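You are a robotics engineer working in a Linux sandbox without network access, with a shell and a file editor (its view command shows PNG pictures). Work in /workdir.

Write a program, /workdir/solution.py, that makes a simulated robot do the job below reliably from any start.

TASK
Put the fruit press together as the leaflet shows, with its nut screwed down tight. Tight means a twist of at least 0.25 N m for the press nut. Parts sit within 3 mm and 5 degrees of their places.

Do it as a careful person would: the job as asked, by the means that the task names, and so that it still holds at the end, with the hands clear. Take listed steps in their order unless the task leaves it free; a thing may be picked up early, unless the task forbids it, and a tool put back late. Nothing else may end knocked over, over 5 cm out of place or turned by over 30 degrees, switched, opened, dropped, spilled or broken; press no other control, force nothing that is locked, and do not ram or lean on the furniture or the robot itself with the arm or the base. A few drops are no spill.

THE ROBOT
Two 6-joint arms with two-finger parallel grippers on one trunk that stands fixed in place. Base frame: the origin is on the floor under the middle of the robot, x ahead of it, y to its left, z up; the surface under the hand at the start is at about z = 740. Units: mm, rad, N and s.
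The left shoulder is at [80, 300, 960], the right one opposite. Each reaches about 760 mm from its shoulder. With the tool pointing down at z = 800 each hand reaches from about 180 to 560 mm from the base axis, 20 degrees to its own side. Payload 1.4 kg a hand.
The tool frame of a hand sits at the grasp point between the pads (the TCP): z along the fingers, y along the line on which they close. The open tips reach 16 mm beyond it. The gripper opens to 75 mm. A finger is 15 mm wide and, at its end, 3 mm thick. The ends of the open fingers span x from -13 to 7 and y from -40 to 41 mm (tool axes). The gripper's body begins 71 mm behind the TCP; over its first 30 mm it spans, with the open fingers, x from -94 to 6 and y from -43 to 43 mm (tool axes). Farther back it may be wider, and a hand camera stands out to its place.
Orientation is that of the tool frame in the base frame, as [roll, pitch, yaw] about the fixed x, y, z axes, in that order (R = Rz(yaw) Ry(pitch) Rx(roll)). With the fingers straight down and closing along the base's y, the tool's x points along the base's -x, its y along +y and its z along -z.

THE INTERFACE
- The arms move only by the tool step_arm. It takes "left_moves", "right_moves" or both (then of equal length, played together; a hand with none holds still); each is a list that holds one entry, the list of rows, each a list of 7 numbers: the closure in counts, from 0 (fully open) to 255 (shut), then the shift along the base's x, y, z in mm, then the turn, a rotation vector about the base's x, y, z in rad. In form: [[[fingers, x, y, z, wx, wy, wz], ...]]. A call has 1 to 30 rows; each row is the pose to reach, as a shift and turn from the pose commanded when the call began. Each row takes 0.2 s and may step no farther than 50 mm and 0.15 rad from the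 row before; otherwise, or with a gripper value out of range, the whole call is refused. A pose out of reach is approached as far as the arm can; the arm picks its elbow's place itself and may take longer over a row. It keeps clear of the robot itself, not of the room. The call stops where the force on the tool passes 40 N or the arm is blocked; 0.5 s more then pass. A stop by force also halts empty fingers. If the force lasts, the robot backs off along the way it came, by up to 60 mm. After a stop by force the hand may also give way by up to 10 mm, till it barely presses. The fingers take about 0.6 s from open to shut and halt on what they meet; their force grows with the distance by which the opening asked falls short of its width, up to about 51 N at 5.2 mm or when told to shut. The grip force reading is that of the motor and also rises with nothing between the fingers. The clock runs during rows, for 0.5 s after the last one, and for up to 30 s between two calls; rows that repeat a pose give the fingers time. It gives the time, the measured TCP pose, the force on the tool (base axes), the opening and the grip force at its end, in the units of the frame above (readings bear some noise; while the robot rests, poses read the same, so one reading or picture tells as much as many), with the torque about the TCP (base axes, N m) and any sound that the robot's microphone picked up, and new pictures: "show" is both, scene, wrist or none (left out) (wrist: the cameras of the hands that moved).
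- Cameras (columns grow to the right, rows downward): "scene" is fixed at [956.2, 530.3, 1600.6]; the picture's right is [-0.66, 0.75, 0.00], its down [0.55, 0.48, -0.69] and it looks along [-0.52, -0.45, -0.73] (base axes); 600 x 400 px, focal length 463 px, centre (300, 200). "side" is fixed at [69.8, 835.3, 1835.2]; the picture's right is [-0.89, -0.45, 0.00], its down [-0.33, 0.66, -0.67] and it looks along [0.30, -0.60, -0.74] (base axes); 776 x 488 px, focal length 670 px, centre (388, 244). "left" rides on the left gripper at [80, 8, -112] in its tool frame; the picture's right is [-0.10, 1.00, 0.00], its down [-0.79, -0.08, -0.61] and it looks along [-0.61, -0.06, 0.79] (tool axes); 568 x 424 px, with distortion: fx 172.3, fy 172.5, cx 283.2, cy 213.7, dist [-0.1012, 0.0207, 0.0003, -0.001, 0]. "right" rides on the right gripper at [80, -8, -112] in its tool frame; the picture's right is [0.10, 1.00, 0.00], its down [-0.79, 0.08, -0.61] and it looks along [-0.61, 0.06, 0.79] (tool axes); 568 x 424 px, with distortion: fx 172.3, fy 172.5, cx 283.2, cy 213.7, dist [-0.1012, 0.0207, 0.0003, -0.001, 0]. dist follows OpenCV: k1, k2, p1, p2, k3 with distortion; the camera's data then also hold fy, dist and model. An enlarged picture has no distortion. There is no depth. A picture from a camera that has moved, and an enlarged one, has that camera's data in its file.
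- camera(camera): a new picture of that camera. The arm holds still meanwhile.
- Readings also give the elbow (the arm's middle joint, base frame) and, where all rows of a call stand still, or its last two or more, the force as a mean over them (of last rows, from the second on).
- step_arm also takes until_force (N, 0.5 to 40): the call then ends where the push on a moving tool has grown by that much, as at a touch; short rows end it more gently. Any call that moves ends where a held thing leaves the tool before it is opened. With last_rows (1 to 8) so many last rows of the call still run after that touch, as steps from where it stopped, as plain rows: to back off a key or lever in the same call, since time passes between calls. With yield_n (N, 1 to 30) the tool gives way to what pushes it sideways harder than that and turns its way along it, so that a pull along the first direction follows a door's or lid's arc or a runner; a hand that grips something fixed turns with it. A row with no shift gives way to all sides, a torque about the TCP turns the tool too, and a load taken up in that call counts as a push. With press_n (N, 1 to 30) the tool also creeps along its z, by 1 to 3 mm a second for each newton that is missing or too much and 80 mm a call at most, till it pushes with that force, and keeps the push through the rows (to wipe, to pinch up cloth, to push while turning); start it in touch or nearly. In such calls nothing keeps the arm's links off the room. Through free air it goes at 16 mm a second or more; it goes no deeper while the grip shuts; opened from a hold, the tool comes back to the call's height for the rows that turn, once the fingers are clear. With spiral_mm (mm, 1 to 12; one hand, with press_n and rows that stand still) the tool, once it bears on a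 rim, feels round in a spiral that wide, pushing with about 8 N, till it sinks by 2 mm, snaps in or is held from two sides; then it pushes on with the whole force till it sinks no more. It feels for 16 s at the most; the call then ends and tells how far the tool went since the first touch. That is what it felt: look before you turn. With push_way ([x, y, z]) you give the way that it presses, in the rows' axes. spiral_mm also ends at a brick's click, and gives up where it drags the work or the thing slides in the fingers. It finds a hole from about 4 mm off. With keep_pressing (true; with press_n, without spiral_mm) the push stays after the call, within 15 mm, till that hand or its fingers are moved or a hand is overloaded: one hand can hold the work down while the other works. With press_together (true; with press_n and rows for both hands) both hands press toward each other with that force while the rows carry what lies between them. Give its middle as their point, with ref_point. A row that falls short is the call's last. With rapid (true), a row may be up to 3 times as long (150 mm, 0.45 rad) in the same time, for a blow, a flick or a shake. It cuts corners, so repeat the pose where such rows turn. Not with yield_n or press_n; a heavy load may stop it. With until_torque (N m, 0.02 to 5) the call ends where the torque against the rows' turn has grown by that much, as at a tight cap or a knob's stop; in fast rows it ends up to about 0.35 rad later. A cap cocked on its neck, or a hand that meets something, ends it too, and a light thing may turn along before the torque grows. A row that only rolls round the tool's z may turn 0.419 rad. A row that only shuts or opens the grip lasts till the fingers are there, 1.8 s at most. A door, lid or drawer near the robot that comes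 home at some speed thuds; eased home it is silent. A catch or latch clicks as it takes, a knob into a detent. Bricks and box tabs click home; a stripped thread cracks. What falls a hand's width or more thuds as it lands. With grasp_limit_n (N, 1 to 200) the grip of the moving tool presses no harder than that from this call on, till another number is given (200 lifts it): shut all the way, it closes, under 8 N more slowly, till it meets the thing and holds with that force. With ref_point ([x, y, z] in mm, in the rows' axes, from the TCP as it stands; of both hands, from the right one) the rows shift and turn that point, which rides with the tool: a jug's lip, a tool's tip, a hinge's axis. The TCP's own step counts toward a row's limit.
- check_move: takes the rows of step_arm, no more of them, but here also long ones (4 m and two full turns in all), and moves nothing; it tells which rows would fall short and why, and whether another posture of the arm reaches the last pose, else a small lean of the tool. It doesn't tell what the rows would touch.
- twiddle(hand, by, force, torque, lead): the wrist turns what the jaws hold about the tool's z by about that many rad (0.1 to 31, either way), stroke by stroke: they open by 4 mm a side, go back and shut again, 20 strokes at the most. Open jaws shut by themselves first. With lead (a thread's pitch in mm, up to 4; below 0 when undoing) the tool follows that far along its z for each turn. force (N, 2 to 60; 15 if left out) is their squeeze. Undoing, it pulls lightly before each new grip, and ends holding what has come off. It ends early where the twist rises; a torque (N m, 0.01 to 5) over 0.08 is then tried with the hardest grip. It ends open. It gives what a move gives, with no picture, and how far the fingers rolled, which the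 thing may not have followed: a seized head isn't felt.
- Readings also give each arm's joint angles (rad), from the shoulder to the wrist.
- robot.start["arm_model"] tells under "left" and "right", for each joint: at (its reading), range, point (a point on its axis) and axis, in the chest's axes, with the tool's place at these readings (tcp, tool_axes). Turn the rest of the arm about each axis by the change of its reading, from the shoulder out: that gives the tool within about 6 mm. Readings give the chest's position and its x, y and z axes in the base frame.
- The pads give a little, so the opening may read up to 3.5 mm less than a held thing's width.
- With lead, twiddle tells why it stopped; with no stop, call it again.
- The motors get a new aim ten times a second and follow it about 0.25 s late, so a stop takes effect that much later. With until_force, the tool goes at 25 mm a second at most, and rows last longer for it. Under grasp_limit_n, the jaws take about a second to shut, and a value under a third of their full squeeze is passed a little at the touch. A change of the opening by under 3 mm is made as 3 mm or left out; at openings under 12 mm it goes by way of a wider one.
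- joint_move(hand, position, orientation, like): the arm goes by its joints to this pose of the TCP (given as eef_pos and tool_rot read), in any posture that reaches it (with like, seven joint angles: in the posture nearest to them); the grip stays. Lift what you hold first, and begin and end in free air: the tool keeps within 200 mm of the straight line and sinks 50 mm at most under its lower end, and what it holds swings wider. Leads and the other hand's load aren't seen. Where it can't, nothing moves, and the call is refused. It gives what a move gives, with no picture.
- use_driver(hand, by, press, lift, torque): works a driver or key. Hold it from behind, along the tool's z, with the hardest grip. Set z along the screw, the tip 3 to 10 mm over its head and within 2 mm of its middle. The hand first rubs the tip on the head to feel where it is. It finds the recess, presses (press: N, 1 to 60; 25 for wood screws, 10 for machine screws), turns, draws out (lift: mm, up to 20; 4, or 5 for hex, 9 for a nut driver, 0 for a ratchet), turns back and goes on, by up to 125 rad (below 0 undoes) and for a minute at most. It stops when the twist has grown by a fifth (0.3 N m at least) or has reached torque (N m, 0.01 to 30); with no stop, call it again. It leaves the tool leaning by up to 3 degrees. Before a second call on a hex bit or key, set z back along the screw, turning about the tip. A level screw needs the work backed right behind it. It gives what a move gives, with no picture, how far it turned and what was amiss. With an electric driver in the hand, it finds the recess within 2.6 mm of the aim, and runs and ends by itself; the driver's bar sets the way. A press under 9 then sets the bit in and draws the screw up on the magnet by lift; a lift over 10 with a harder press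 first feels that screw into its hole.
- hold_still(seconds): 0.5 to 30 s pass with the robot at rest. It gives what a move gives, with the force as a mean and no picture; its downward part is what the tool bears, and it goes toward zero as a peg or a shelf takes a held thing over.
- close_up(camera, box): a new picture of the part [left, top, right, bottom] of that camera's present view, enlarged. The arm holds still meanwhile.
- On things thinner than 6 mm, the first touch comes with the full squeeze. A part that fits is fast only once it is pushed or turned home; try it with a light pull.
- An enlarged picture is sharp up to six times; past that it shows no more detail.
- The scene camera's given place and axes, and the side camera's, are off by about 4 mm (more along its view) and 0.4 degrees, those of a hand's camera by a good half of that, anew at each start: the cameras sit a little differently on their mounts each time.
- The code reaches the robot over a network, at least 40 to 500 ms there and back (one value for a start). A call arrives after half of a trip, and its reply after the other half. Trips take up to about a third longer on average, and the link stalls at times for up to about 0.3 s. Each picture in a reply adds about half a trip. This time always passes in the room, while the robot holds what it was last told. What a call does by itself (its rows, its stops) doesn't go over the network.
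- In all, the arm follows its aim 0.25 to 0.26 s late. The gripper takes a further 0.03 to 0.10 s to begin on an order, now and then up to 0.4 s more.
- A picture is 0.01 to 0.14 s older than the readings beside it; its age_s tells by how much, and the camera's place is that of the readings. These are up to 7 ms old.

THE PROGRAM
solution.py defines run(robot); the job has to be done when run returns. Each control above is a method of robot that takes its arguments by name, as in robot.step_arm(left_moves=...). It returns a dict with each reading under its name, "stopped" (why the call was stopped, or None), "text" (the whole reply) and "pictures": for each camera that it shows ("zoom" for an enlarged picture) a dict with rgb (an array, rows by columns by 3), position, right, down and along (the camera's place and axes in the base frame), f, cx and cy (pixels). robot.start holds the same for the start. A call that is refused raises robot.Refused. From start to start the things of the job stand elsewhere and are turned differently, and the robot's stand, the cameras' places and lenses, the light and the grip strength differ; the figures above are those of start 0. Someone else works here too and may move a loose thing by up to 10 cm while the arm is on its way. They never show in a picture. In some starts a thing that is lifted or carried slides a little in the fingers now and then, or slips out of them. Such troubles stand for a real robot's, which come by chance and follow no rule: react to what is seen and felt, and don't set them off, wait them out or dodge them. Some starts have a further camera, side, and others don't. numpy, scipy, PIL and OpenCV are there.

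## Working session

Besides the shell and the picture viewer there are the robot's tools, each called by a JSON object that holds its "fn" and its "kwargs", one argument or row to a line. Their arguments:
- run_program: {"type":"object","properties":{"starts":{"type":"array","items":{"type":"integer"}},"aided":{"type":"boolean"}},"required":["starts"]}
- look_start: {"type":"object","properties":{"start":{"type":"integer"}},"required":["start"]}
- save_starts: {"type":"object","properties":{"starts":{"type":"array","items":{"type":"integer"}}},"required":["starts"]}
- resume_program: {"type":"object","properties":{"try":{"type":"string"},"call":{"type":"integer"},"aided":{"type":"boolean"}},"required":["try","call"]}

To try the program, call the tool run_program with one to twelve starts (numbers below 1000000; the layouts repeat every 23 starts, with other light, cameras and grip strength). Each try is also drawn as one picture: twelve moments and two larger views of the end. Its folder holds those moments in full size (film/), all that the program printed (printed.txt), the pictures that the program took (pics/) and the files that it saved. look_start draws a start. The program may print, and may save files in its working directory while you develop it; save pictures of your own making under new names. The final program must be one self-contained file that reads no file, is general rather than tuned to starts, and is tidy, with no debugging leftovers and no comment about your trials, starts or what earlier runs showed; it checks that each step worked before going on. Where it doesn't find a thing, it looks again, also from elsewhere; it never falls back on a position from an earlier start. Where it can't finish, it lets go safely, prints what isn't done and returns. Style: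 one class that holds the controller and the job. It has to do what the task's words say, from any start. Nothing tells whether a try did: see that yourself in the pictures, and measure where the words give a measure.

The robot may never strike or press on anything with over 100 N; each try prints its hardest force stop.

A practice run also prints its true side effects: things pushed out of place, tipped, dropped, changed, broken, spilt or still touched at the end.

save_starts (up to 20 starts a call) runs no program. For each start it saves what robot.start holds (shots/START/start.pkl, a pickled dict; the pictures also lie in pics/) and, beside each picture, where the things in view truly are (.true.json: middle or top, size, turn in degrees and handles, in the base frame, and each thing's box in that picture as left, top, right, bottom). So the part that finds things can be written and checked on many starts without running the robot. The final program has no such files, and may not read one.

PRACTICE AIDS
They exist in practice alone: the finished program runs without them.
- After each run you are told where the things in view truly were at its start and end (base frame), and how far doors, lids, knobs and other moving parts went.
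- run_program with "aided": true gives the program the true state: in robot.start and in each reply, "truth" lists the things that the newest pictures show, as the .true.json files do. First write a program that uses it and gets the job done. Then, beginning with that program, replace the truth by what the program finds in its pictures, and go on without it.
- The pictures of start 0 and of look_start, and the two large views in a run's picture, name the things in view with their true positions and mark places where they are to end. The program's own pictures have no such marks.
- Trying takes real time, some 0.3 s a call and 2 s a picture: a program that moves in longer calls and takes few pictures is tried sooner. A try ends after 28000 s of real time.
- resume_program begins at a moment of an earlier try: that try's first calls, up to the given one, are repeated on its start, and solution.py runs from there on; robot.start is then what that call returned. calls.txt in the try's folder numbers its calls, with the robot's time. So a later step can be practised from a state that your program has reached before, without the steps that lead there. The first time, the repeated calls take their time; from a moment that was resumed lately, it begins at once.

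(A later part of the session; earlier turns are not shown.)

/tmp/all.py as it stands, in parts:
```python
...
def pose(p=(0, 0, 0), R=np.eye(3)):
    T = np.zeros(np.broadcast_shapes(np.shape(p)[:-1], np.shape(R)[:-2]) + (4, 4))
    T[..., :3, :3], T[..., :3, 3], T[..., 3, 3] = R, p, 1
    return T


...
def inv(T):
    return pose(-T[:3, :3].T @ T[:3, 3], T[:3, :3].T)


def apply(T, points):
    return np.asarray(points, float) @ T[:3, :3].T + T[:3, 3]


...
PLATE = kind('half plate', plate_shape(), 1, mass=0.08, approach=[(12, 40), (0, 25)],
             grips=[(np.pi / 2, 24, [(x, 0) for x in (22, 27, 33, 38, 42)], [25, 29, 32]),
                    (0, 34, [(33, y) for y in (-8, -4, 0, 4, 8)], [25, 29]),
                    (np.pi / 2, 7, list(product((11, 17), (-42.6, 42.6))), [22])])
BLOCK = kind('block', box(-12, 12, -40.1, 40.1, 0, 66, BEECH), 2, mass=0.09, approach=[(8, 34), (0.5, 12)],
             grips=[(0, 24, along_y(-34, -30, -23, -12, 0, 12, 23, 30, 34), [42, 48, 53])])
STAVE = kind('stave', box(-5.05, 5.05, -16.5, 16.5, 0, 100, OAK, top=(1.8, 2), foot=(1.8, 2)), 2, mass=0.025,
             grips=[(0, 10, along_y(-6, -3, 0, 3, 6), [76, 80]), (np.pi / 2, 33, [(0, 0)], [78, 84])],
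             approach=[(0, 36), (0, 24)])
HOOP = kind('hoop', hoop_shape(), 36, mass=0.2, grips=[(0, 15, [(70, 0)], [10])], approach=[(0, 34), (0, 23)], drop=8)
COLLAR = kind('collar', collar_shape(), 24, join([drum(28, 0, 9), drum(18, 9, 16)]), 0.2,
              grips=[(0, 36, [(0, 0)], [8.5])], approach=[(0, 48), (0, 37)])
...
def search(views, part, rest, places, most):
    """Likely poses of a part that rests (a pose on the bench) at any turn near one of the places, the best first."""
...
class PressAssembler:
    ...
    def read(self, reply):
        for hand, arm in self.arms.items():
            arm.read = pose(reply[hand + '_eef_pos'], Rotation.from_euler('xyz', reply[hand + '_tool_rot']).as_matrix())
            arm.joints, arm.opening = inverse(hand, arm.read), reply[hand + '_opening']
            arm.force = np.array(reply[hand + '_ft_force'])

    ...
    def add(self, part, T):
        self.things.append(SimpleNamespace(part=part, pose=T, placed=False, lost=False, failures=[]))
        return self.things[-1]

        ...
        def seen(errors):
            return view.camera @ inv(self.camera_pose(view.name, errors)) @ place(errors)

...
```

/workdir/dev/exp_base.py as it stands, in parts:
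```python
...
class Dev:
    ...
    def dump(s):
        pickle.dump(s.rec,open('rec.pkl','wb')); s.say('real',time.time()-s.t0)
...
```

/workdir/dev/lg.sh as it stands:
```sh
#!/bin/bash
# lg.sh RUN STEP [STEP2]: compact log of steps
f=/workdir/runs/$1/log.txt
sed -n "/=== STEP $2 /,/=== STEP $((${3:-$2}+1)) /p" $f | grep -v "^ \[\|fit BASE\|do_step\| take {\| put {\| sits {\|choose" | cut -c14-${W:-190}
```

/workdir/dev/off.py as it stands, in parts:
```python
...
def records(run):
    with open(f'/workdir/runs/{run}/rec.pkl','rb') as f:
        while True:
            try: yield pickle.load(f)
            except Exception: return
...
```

View /workdir/pics/m016.png

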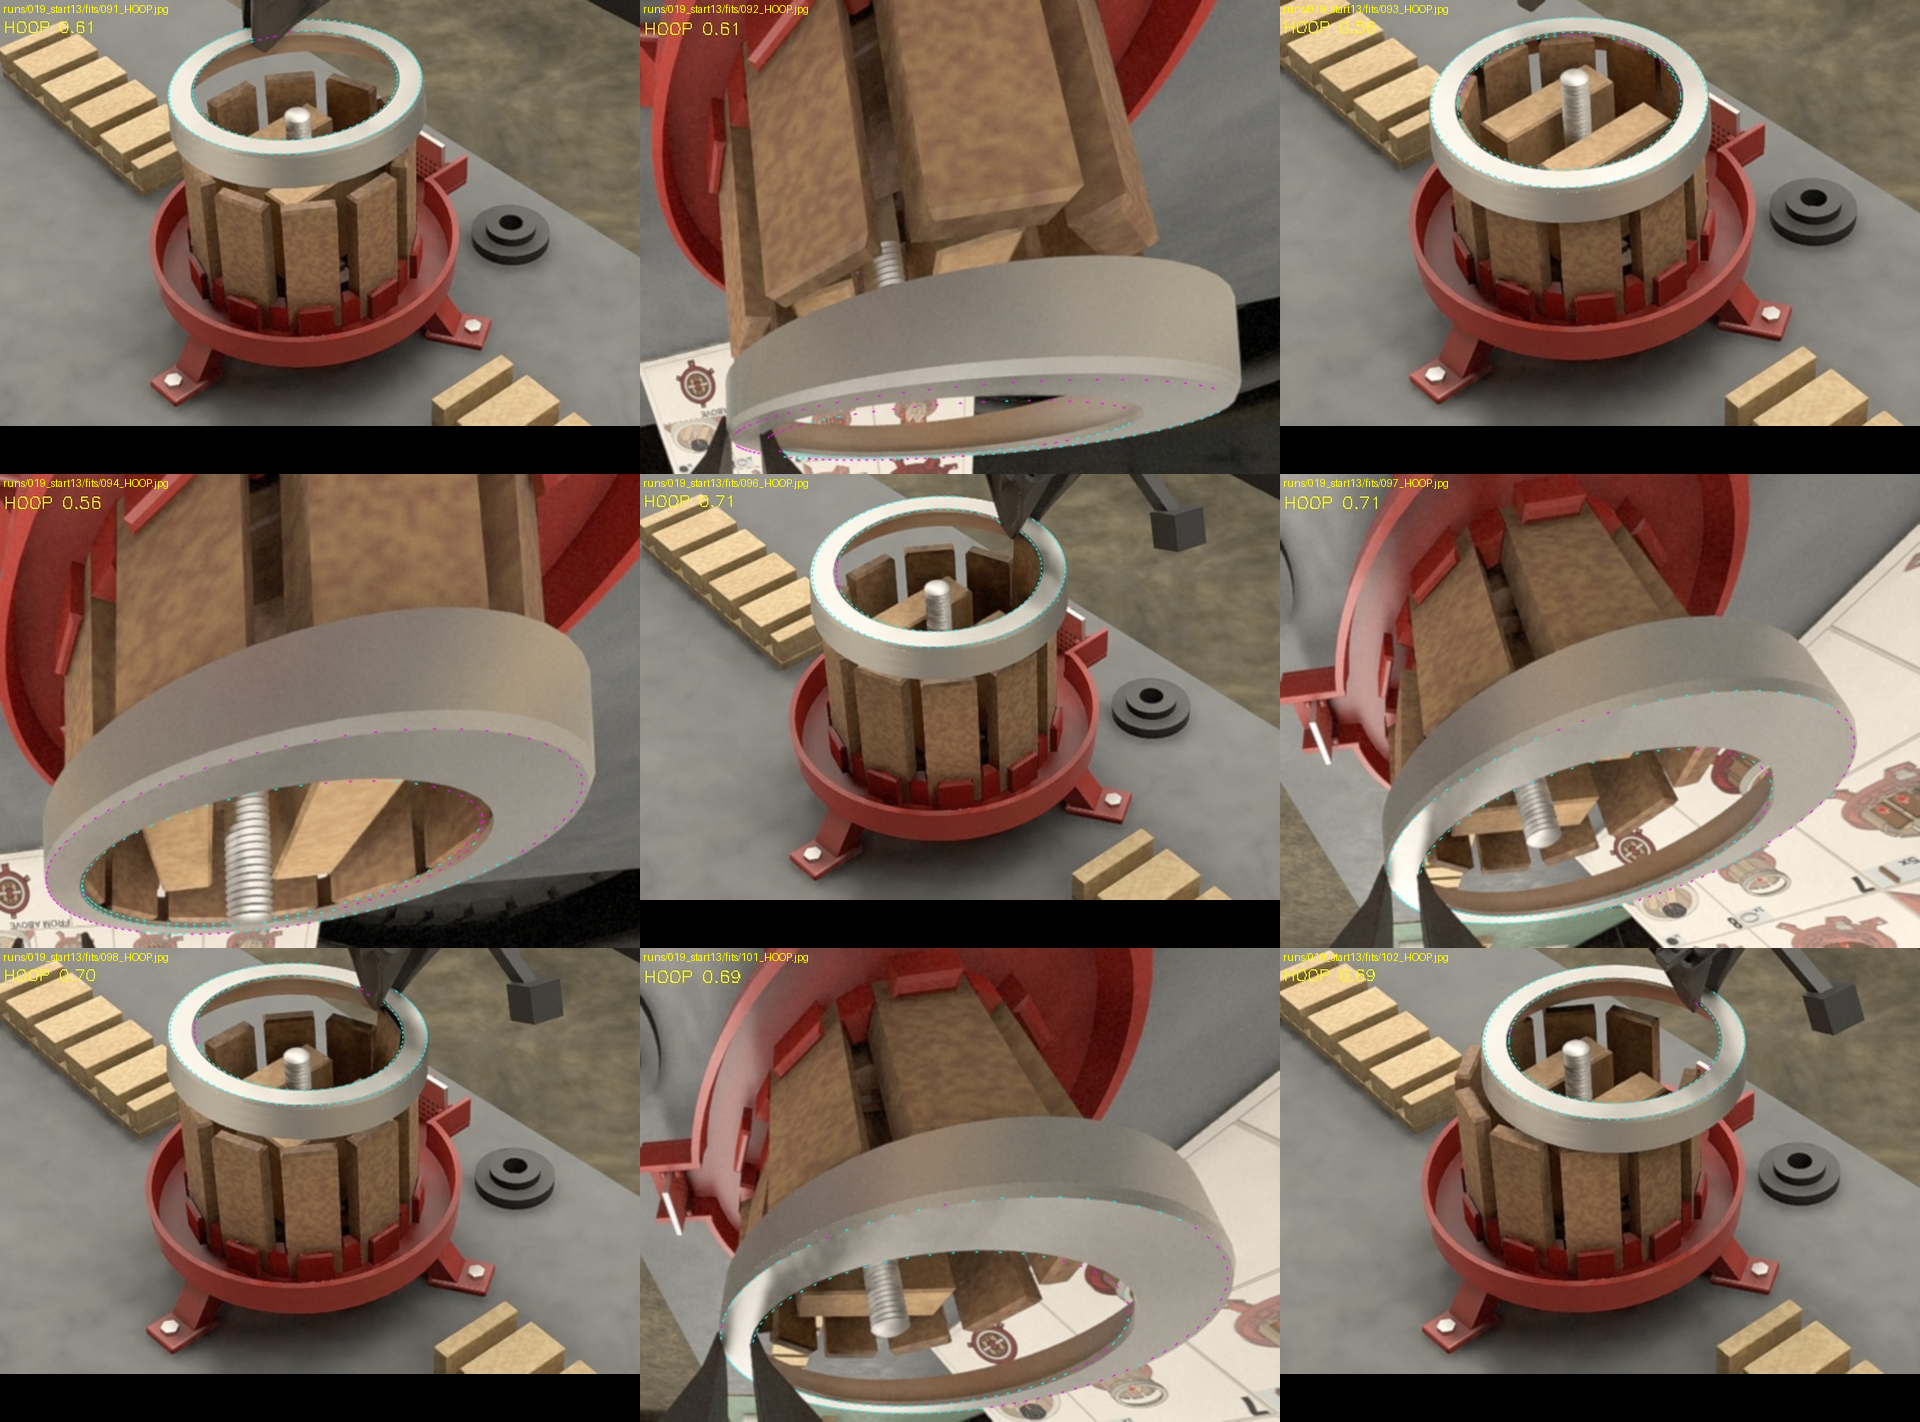

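```bash
cd /workdir
cat > /tmp/a.py <<'E'
import re,glob
for f in sorted(glob.glob('/workdir/runs/*/log.txt')):
    L=open(f).read().split('\n')
    out=[]
    for i,l in enumerate(L):
        if ' put {' in l:
            for k in range(i,min(i+25,len(L))):
                m=re.search(r'fit (STAVE|PLATE|BLOCK|HOOP|COLLAR) .*sup (\S+) n (\d+) (\[.*?\]) (\[.*?\]) TRUE-EST \[(.*?)\] yaw (\S+) tilt (\S+)',L[k])
                if m:
                    d=[float(x) for x in re.findall(r'-?[\d.]+',m[4])]; e=[float(x) for x in m[6].split()]
                    tot=[a+b for a,b in zip(d,e)]
                    out.append((m[1],float(m[2]),tot,m[8])); break
    if out:
        print(f.split('/')[-2],len(out))
        for n,s,t,tilt in out:
            if max(abs(t[0]),abs(t[1]),abs(t[2]+1.3))>3.3 or float(tilt)>2: print('    ',n,s,[round(x,1) for x in t],tilt)
E
python /tmp/a.py
```

```text
009_start0 17
     PLATE 0.73 [5.1, -0.6, -0.7] 0
     PLATE 0.66 [7.9, -0.3, -3.6] 2
     PLATE 0.72 [5.8, -0.4, -0.9] 0
     BLOCK 0.6 [2.4, -1.1, -1.8] 3
     BLOCK 0.68 [6.5, -1.2, -0.5] 0
     STAVE 0.66 [6.0, -3.8, -1.9] 0
     STAVE 0.64 [5.7, 1.3, -2.7] 1
     STAVE 0.47 [5.1, -1.6, -2.2] 0
     STAVE 0.6 [6.6, 0.3, -3.2] 0
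     STAVE 0.77 [5.7, -0.1, -2.8] 0
     STAVE 0.68 [5.9, -1.1, -2.4] 0
     STAVE 0.74 [5.8, 0.7, -4.4] 1
     STAVE 0.8 [5.8, -1.7, -2.4] 1
     STAVE 0.68 [6.5, -1.9, -3.1] 0
     STAVE 0.73 [5.0, -1.6, -3.8] 0
     HOOP 0.58 [2.5, -1.8, 5.5] 4
     HOOP 0.6 [8.1, -0.4, 5.0] 4
009_start1 7
     PLATE 0.64 [-7.6, -0.6, -0.7] 1
     PLATE 0.67 [-5.2, -2.8, -0.1] 1
     PLATE 0.72 [-7.7, -1.1, -0.2] 0
     BLOCK 0.67 [-8.8, -1.4, -1.4] 1
     BLOCK 0.59 [-4.3, -0.8, -2.2] 1
     STAVE 0.77 [-7.5, -2.4, -1.9] 0
     STAVE 0.75 [-7.2, -2.2, -2.9] 1
009_start12 15
     HOOP 0.63 [-6.1, 0.2, 2.8] 3
011_start12 1
     HOOP 0.74 [-5.3, -2.0, 2.5] 4
012_start12 1
019_start13 17
     HOOP 0.61 [1.3, 1.4, 3.4] 5
     HOOP 0.7 [1.5, 4.3, -3.1] 1
019_start2 12
     PLATE 0.76 [-7.5, -0.7, -0.4] 1
     PLATE 0.7 [-4.9, 0.5, -0.1] 2
     PLATE 0.73 [-4.8, -0.5, -1.0] 2
     BLOCK 0.69 [-5.9, 0.4, 0.1] 1
     STAVE 0.79 [-3.4, -1.1, -1.7] 1
     STAVE 0.67 [-4.6, 0.8, -2.4] 1
     STAVE 0.71 [-4.2, -1.0, -2.3] 0
     STAVE 0.44 [-4.3, 0.8, -2.0] 0
     STAVE 0.43 [-3.2, 0.4, -1.9] 3
     STAVE 0.41 [2.7, 0.3, -8.9] 4
019_start3 12
     PLATE 0.64 [1.6, 3.9, -0.2] 0
     BLOCK 0.69 [3.3, 2.5, -1.9] 1
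     STAVE 0.61 [4.8, 0.0, -6.8] 9
019_start6 5
     PLATE 0.77 [2.6, -3.6, -0.4] 1
     PLATE 0.69 [4.9, -3.7, -0.5] 1
     BLOCK 0.69 [3.5, -3.5, -0.4] 1
     STAVE 0.26 [87.2, 5.5, -222.6] 90
019_start8 23
     STAVE 0.69 [5.0, -1.6, -1.5] 2
     STAVE 0.68 [2.6, -1.5, -3.3] 5
     STAVE 0.62 [6.1, -0.5, -6.4] 5
     STAVE 0.65 [-0.4, -2.8, -8.4] 1
     STAVE 0.74 [1.3, -0.3, -7.3] 0
     STAVE 0.62 [3.5, -5.4, -3.0] 1
     STAVE 0.62 [2.7, -5.2, -0.4] 2
     HOOP 0.19 [-11.9, 3.8, -126.8] 0
```

```bash
cd /workdir; W=170 dev/lg.sh 019_start8 6 14 | grep -v "\. call\|travel\|leave\|examine\|lower\|park" | awk '/fit STAVE \(v[0-9]* v[0-9]*\)/{split($0,a,"("); split(a[2],b,")"); if(b[1]==last) next; last=b[1]} {print}'; W=170 dev/lg.sh 019_start8 17 | grep -v "\. call\|travel" | tail -32
```

```text
 === STEP 6 after call 283
   -> {stave right merit 3.90 w10 lean 40 pad [ 0.  0. 87.] [497.6 54.0 748.0 y81.5 t0.0] -> [63.9 -20.8 46.1 y162.0 t0.0]}
   fit STAVE (v65) sup 0.69 n 92 [0.2 0.5 3.2 | -0.2 0.5 -0.3] [497.9 54.5 751.2 y81.2 t0.5] TRUE-EST [ 3.74 -2.68 -3.24] yaw -99.0 tilt 0
    fit STAVE (v66 v67) sup 0.70 n 66 [0.2 0.4 0.5 | 0.1 -0.0 0.1] [579.6 -164.9 823.3 y162.3 t0.8] TRUE-EST [ 2.25 -0.47 -1.25] yaw -18.0 tilt 1
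    -> True
   fit STAVE (v68 v69) sup 0.76 n 104 [-0.3 0.2 0.7 | -0.2 0.3 0.7] [582.0 -170.8 786.7 y162.8 t0.4] TRUE-EST [ 2.12 -0.56 -1.68] yaw -18.0 tilt 0
   -> True
  -> stave[582.0 -170.8 786.7 y162.8 t0.4]
 === STEP 7 after call 308
   -> {stave right merit 3.99 w10 lean 40 pad [ 0.  3. 87.] [524.1 -456.8 748.0 y97.4 t0.0] -> [39.5 54.4 46.1 y54.0 t0.0]}
   fit STAVE (v70) sup 0.59 n 101 [-1.8 -3.9 3.0 | -1.1 -0.0 0.7] [522.2 -460.6 751.0 y98.1 t1.1] TRUE-EST [ 4.79  3.66 -2.97] yaw -83.0 tilt 0
    fit STAVE (v71 v72) sup 0.76 n 120 [0.3 -0.7 -1.5 | -0.2 0.0 0.1] [560.0 -95.4 820.4 y53.9 t0.8] TRUE-EST [ 2.41 -2.12 -1.4 ] yaw -126.0 tilt 1
    jiggle right [548.2 -87.7 894.5 y143.8 t140.3] 3 3
    -> True
   fit STAVE (v73 v74) sup 0.79 n 127 [0.3 -1.5 -0.4 | 0.3 0.4 -0.2] [557.1 -93.7 786.5 y54.1 t0.5] TRUE-EST [ 2.5  -2.   -1.51] yaw -126.0 tilt 0
   -> True
  -> stave[557.1 -93.7 786.5 y54.1 t0.5]
 === STEP 8 after call 334
   -> {stave right merit 4.03 w10 lean 30 pad [ 0.  6. 86.] [518.6 -415.0 748.0 y97.4 t0.0] -> [39.5 -54.4 46.1 y126.0 t0.0]}
   fit STAVE (v75) sup 0.64 n 101 [-0.8 -3.5 2.1 | -1.2 0.1 0.4] [517.8 -418.5 750.1 y97.8 t1.2] TRUE-EST [ 3.18  2.46 -2.11] yaw -82.0 tilt 0
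    fit STAVE (v76 v77) sup 0.60 n 115 [-0.4 -0.2 -0.4 | 0.1 0.2 -0.3] [559.2 -200.1 820.7 y125.9 t0.4] TRUE-EST [ 2.69 -0.52 -1.7 ] yaw -53.0 tilt 1
    -> True
   fit STAVE (v78 v79) sup 0.70 n 120 [0.1 0.1 0.3 | -0.4 0.4 0.4] [556.4 -204.2 786.7 y126.4 t0.6] TRUE-EST [ 2.25 -0.22 -1.73] yaw -53.0 tilt 0
   -> True
  -> stave[556.4 -204.2 786.7 y126.4 t0.6]
 === STEP 9 after call 357
   -> {stave right merit 4.10 w10 lean 10 pad [ 0.  0. 84.] [513.1 -373.4 748.0 y97.4 t0.0] -> [-0.0 -67.2 46.1 y90.0 t0.0]}
   fit STAVE (v80) sup 0.46 n 91 [-0.5 -3.2 1.4 | -0.2 0.2 3.2] [512.7 -376.6 749.4 y100.6 t0.3] TRUE-EST [ 3.16  2.44 -1.39] yaw -82.0 tilt 0
    fit STAVE (v81 v82) sup 0.61 n 125 [-0.0 -0.2 -2.0 | -0.0 -0.3 -0.2] [516.2 -215.0 819.4 y89.8 t0.0] TRUE-EST [ 2.78 -1.02 -1.37] yaw -90.0 tilt 0
    -> True
   fit STAVE (v83 v84) sup 0.68 n 125 [0.8 -0.5 1.0 | 0.0 -0.1 -0.2] [517.6 -216.3 787.5 y89.9 t0.4] TRUE-EST [ 2.71 -0.78 -2.54] yaw -90.0 tilt 0
   -> True
  -> stave[517.6 -216.3 787.5 y89.9 t0.4]
 === STEP 10 after call 378
   -> {stave right merit 4.09 w10 lean 20 pad [ 0.  0. 85.] [507.7 -331.8 748.0 y97.4 t0.0] -> [0.0 67.2 46.1 y90.0 t0.0]}
   fit STAVE (v85) sup 0.60 n 101 [-0.9 -2.2 1.6 | -0.9 0.1 1.2] [506.8 -334.0 749.6 y98.6 t0.9] TRUE-EST [ 2.15  0.13 -1.63] yaw -82.0 tilt 0
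    fit STAVE (v86 v87) sup 0.78 n 107 [-0.8 0.2 -0.2 | 0.2 0.1 -0.1] [518.2 -83.6 822.1 y90.2 t0.2] TRUE-EST [ 2.66 -1.46 -2.09] yaw -90.0 tilt 0
    -> True
   fit STAVE (v88 v89) sup 0.81 n 126 [0.3 -1.3 -0.1 | -0.4 0.4 -0.4] [516.9 -81.8 786.4 y89.8 t0.4] TRUE-EST [ 2.81 -1.34 -1.42] yaw -90.0 tilt 0
   -> True
  -> stave[516.9 -81.8 786.4 y89.8 t0.4]
 === STEP 11 after call 398
   -> {stave right merit 3.93 w10 lean 10 pad [ 0. -6. 88.] [502.2 -290.1 748.0 y97.4 t0.0] -> [-39.5 54.4 46.1 y126.0 t0.0]}
   fit STAVE (v90) sup 0.60 n 93 [-2.2 -1.7 2.2 | -0.8 0.1 1.5] [500.0 -291.9 750.2 y98.9 t0.8] TRUE-EST [ 2.91  0.18 -2.22] yaw -82.0 tilt 0
    fit STAVE (v91 v92) sup 0.75 n 141 [-0.4 -0.0 0.2 | 0.1 0.2 -0.2] [478.9 -98.6 820.5 y126.1 t0.6] TRUE-EST [ 2.95  0.14 -2.47] yaw -54.0 tilt 1
    -> True
   fit STAVE (v93 v94) sup 0.76 n 152 [-0.2 -0.2 -0.1 | 0.0 0.0 0.9] [477.3 -95.0 788.3 y127.0 t0.2] TRUE-EST [ 3.55  0.03 -3.29] yaw -54.0 tilt 0
   -> True
  -> stave[477.3 -95.0 788.3 y127.0 t0.2]
 === STEP 12 after call 418
   -> {stave right merit 3.35 w10 lean 50 pad [ 0. -6. 91.] [503.8 95.6 748.0 y81.5 t0.0] -> [-39.5 -54.4 46.1 y54.0 t0.0]}
   fit STAVE (v95) sup 0.70 n 92 [-0.1 0.8 3.8 | -0.1 0.4 -0.6] [503.7 96.4 751.8 y80.9 t0.4] TRUE-EST [ 3.98 -3.55 -3.83] yaw -99.0 tilt 0
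    fit STAVE (v96 v97) sup 0.54 n 122 [0.4 -0.7 0.3 | -0.5 -0.3 0.3] [476.9 -208.9 818.9 y54.4 t1.4] TRUE-EST [ 2.81 -1.29 -0.9 ] yaw -125.0 tilt 1
    jiggle right [477.6 -202.7 898.0 y143.6 t130.4] 3 3
    -> True
   fit STAVE (v98 v99) sup 0.60 n 134 [0.3 -0.6 -0.3 | 0.8 0.8 0.4] [478.3 -203.3 785.9 y54.3 t1.2] TRUE-EST [ 1.85 -0.06 -0.88] yaw -126.0 tilt 0
   -> True
  -> stave[478.3 -203.3 785.9 y54.3 t1.2]
 === STEP 13 after call 447
   -> {stave right merit 3.80 w10 lean 60 pad [ 0.  3. 87.] [510.0 137.1 748.0 y81.5 t0.0] -> [-63.9 20.8 46.1 y162.0 t0.0]}
   fit STAVE (v100) sup 0.63 n 70 [2.6 1.6 1.9 | -0.1 -0.0 0.6] [512.6 138.8 749.9 y82.1 t0.1] TRUE-EST [ 1.43 -3.85 -1.85] yaw -99.0 tilt 0
    fit STAVE (v101 v102) sup 0.66 n 44 [0.1 -0.2 2.7 | -0.1 -0.1 0.0] [452.5 -132.7 823.8 y161.8 t0.5] TRUE-EST [ 2.1  -1.54 -0.79] yaw -18.0 tilt 1
    jiggle right [450.7 -138.5 887.5 y-108.4 t118.7] 3 3
    -> True
   fit STAVE (v103 v104) sup 0.75 n 38 [0.0 -0.6 -0.1 | 0.2 -0.1 0.1] [453.9 -128.5 786.7 y162.0 t0.3] TRUE-EST [ 2.08 -0.19 -1.7 ] yaw -18.0 tilt 0
   -> True
  -> stave[453.9 -128.5 786.7 y162.0 t0.3]
 === STEP 14 after call 471
   -> {stave left merit 3.83 w10 lean 45 pad [ 0. -6. 87.] [516.2 178.6 748.0 y81.5 t0.0] -> [-63.9 -20.8 46.1 y18.0 t0.0]}
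   fit STAVE (v105) sup 0.71 n 91 [-2.0 0.7 1.0 | 0.1 -0.1 -1.1] [514.3 179.3 749.0 y80.4 t0.2] TRUE-EST [ 5.85 -3.22 -0.99] yaw -99.0 tilt 0
    fit STAVE (v106 v107) sup 0.62 n 103 [2.5 -6.9 -0.8 | -2.2 -0.9 -0.2] [456.9 -176.4 818.3 y17.8 t2.4] TRUE-EST [ 1.01  1.52 -2.21] yaw -162.0 tilt 1
    jiggle left [452.4 -164.9 897.6 y108.4 t137.5] 3 3
    -> True
   fit STAVE (v108 v109) sup 0.63 n 133 [1.6 -2.7 -3.4 | -1.3 0.3 1.8] [456.5 -177.7 785.2 y19.7 t1.8] TRUE-EST [-0.17  5.21 -0.21] yaw -162.0 tilt 0
   -> False
   -> {stave right merit 3.97 w10 lean 15 pad [ 0.  6. 85.] [456.5 -177.7 785.2 y19.7 t1.8] -> [-63.9 -20.8 46.1 y-162.0 t0.0]}
   fit STAVE (v110) sup 0.75 n 83 [-1.3 3.0 0.0 | 0.0 0.1 -1.2] [455.2 -174.7 785.2 y18.5 t1.7] TRUE-EST [ 1.03  2.24 -0.22] yaw -162.0 tilt 0
    fit STAVE (v111 v112) sup 0.62 n 111 [1.5 -6.8 2.0 | -2.4 -0.3 0.6] [456.1 -176.8 822.5 y-161.2 t2.5] TRUE-EST [ 1.19  1.63 -2.43] yaw 18.0 tilt 2
    -> True
   fit STAVE (v113 v114) sup 0.61 n 117 [-0.4 2.0 0.1 | 0.3 0.1 0.5] [454.0 -170.2 786.6 y-161.5 t0.3] TRUE-EST [ 1.87 -0.09 -1.62] yaw 18.0 tilt 0
   -> True
  -> stave[454.0 -170.2 786.6 y-161.5 t0.3]
 === STEP 15 after call 517
   -> False
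  fit NUT (v145 v146) sup 0.72 n 331 [-0.5 -0.3 -1.0 | -0.1 0.5 -3.5] [517.7 -149.3 896.6 y34.0 t0.5] 
  crank right nut[517.7 -149.3 896.6 y34.0 t0.5] 0.60
   -> False
  fit NUT (v147 v148) sup 0.73 n 334 [-0.4 -0.1 -1.1 | 0.1 0.5 4.1] [517.7 -149.1 895.5 y34.1 t0.5] 
  crank right nut[517.7 -149.1 895.5 y34.1 t0.5] 0.60
   -> False
  fit NUT (v149 v150) sup 0.74 n 335 [-0.5 -0.2 -1.2 | 0.0 0.4 0.2] [517.6 -149.2 894.3 y30.2 t0.4] 
  crank right nut[517.6 -149.2 894.3 y30.2 t0.4] 0.60
   -> False
  fit NUT (v151 v152) sup 0.73 n 327 [-0.5 -0.1 -0.9 | 0.1 0.4 1.1] [517.6 -149.1 893.4 y31.1 t0.4] 
  crank right nut[517.6 -149.1 893.4 y31.1 t0.4] 0.60
   -> False
  fit NUT (v153 v154) sup 0.73 n 334 [-0.5 -0.3 -0.9 | -0.0 0.3 2.2] [517.6 -149.3 892.6 y32.2 t0.3] 
  crank right nut[517.6 -149.3 892.6 y32.2 t0.3] 0.60
   -> False
  fit NUT (v155 v156) sup 0.73 n 328 [-0.5 -0.4 -0.9 | -0.0 0.2 0.0] [517.6 -149.3 891.7 y30.0 t0.2] 
  crank right nut[517.6 -149.3 891.7 y30.0 t0.2] 0.60
   -> False
  fit NUT (v157 v158) sup 0.73 n 324 [-0.2 -0.2 -1.1 | -0.0 0.1 -0.1] [517.9 -149.2 890.6 y29.9 t0.1] 
  crank right nut[517.9 -149.2 890.6 y29.9 t0.1] 0.60
   strain right nut[517.9 -149.2 890.6 y29.9 t0.1] 0.60
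    -> True
   -> True
  fit NUT (v159 v160) sup 0.68 n 239 [-0.2 0.1 -0.6 | 0.5 0.3 -0.5] [518.0 -148.9 890.1 y149.5 t0.5] 
  crank right nut[518.0 -148.9 890.1 y149.5 t0.5] 0.60
   strain right nut[518.0 -148.9 890.1 y149.5 t0.5] 0.60
    -> True
   -> True
  fit NUT (v161 v162) sup 0.68 n 234 [-0.2 0.4 -0.1 | 0.4 0.3 -1.8] [518.0 -148.6 890.0 y148.2 t0.5] 
 park right
 END cpu 98
```

```bash
cd /workdir; cat > dev/bench_make.py <<'E'
"builds bench/RUN.pkl: episodes (take, holds, sits) with views and the truth in the program's own frame"
exec(open('/workdir/dev/off.py').read())
import re
CEN={'STAVE': [0, 0, 50], 'PLATE': [29.5, 0, 21], 'BLOCK': [0, 0, 33], 'HOOP': [0, 0, 11.5], 'COLLAR': [0, 0, 8]}
os.makedirs('/workdir/bench',exist_ok=True)
def make(run,dz):
    L=open(f'/workdir/runs/{run}/log.txt').read().split('\n')
    ctx=None; lines=[]
    for l in L:
        t=l[14:].strip()
        for k in ('take','examine_hold','sits','hunt','tighten','survey'):
            if t.startswith(k+' ') or t==k: ctx=k
        if t.startswith('fit '): lines.append((ctx,t))
    fits=[r for r in records(run) if r[0]=='fit']
    assert abs(len(fits)-len(lines))<2,(len(fits),len(lines))
    items=[]; seen=set()
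    for r,(ctx,t) in zip(fits,lines):
        _,name,vs,prior,cov,others,T,sup=r
        key=(name,tuple(v[0] for v in vs))
        if name in('BASE','shape') or ctx not in('take','examine_hold','sits') or key in seen: continue
        seen.add(key)
        m=re.search(r'TRUE-EST \[(.*?)\] yaw (\S+) tilt (\S+)',t)
        it=SimpleNamespace(run=run,ctx=ctx,name=name,views=vs,prior=prior,others=others,pose=T,support=sup,true=None)
        if m: it.true=apply(T,CEN[name])+[float(x) for x in m[1].split()]; it.yaw=np.radians(float(m[2])); it.tilt=float(m[3])
        it.base=[S for n,S in others if n=='BASE'][0]
        items.append(it)
    # the true centre of the press
    cs=[it.true[:2]-apply(it.base,(inv(it.base)@it.pose@pose(CEN[it.name]))[:3,3])[:2]+it.base[:2,3] for it in items if it.ctx=='sits' and it.true is not None and it.tilt<1]
    centre=np.median(cs,0)
    print(run,len(items),'centre',centre,np.std(cs,0))
    D=pose([0,0,dz])
    for it in items:
        it.views=[(n,D@c) for n,c in it.views]; it.prior=D@it.prior; it.pose=D@it.pose
        it.others=[(n,S if n in('BASE',) or S[2,3]<749 else D@S) for n,S in it.others]
        if it.true is not None: it.true=it.true-np.r_[centre-it.base[:2,3],0]
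    pickle.dump((items,dz),open(f'/workdir/bench/{run}.pkl','wb'))
for run in sys.argv[2:]: make(run,float(sys.argv[1]))
E
python dev/bench_make.py -1.1 009_start0 009_start1 009_start12 019_start2 019_start3 019_start6 019_start8 019_start13; grep -n "FLOOR\|66\.\|42\.3\|54\.2\|100\.7\|164\.1\|65\.1\| 41\| 67\| 55" src/c_parts.py | head -40
```

```text
009_start0 55 centre [519.78 -50.16] [0.53 0.31]
009_start1 26 centre [519.68 -50.17] [0.4  0.42]
009_start12 49 centre [520.06 -50.01] [0.4  0.72]
019_start2 35 centre [569.99   0.09] [0.81 0.53]
019_start3 39 centre [520.02 -49.86] [0.37 0.43]
019_start6 16 centre [569.89 -50.46] [0.4  0.45]
019_start8 70 centre [ 519.92 -149.61] [0.65 1.46]
019_start13 53 centre [519.97 -49.98] [0.37 0.39]
6:FLOOR, WALL_TOP, SPINDLE_TOP = 46.1, 66.7, 166.5
7:PLATE_TOP = FLOOR + 22
9:STAVE_TOP = FLOOR + 100
22:    wall = lathe([(95.2, FLOOR), (98.5, 42.3), (100.5, 42.3), (102.33, 66.1), (98.1, 66.1)], RED, (-2.977, 2.977), 4)
24:    pocket = join([box(57.87, 61.91, -11, 11, FLOOR, WALL_TOP, RED), box(72.42, 77.56, -11, 11, FLOOR, WALL_TOP, RED)])
25:    divider = loft([level([(65.6, -3.5), (74.05, -6.1), (74.05, 6.1), (65.6, 3.5)], z) for z in (FLOOR, 66.9)], RED)
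27:    half = join([box(-135.3, -98, 15.73, 19.44, FLOOR, 66, RED), box(-112.95, -109.05, 11, 15.73, FLOOR, 65.1, RED),
28:                 box(-121.8, -117.85, 11, 15.73, FLOOR, 65.1, RED), box(-2, 2, 8.9, 58, FLOOR, 54.2, RED)])
29:    return join([plain(wall), only_marks(wall, outer), drum(100, 42.3, FLOOR, RED), half, mirrored(half),
30:                 box(-135.3, -95, -19.3, 19.3, 42.3, FLOOR, RED),
32:                 around(join([plain(foot), only_marks(foot, foot.marks[:, 0, 0] > 110)]), 3), drum(8.16, FLOOR, 100.7, RED),
33:                 lathe([(0, 100.7), (8.16, 100.7), (8.16, 164.1), (4.4, SPINDLE_TOP), (0, SPINDLE_TOP)], STEEL)])
123:    around(loft([level([(55, -15), (101, -27), (101, 27), (55, 15)], z) for z in (41, 67)], RED), 12), drum(60, 41, 55),
124:    drum(8.3, 55, SPINDLE_TOP), box(-136, -95, -20, 20, 41, 66.5, RED),
125:    around(join([box(80, 105, -14, 14, 0, 41, RED), box(95, 127, -14, 14, 0, 12, RED)]), 3)]))
142:NUT = kind('nut', nut_shape(), 2, join([drum(17, 0, 41), box(-60.5, 60.5, -6, 6, 23.5, 35.7, STEEL)]), 0.29,
152:STEPS = ([(STRAINER, standing(-115.4, 0, FLOOR))]
153:         + [(PLATE, standing(0, 0, FLOOR, yaw)) for yaw in (0, np.pi)]
155:         + [(STAVE, standing(yaw=yaw) @ standing(67.2, 0, FLOOR)) for yaw in STAVE_ANGLES]
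180:        back = np.interp(-z, [-16, 4, 20, 34, 41, 49], [-6, -20, -35, -50, -60, -90])
```

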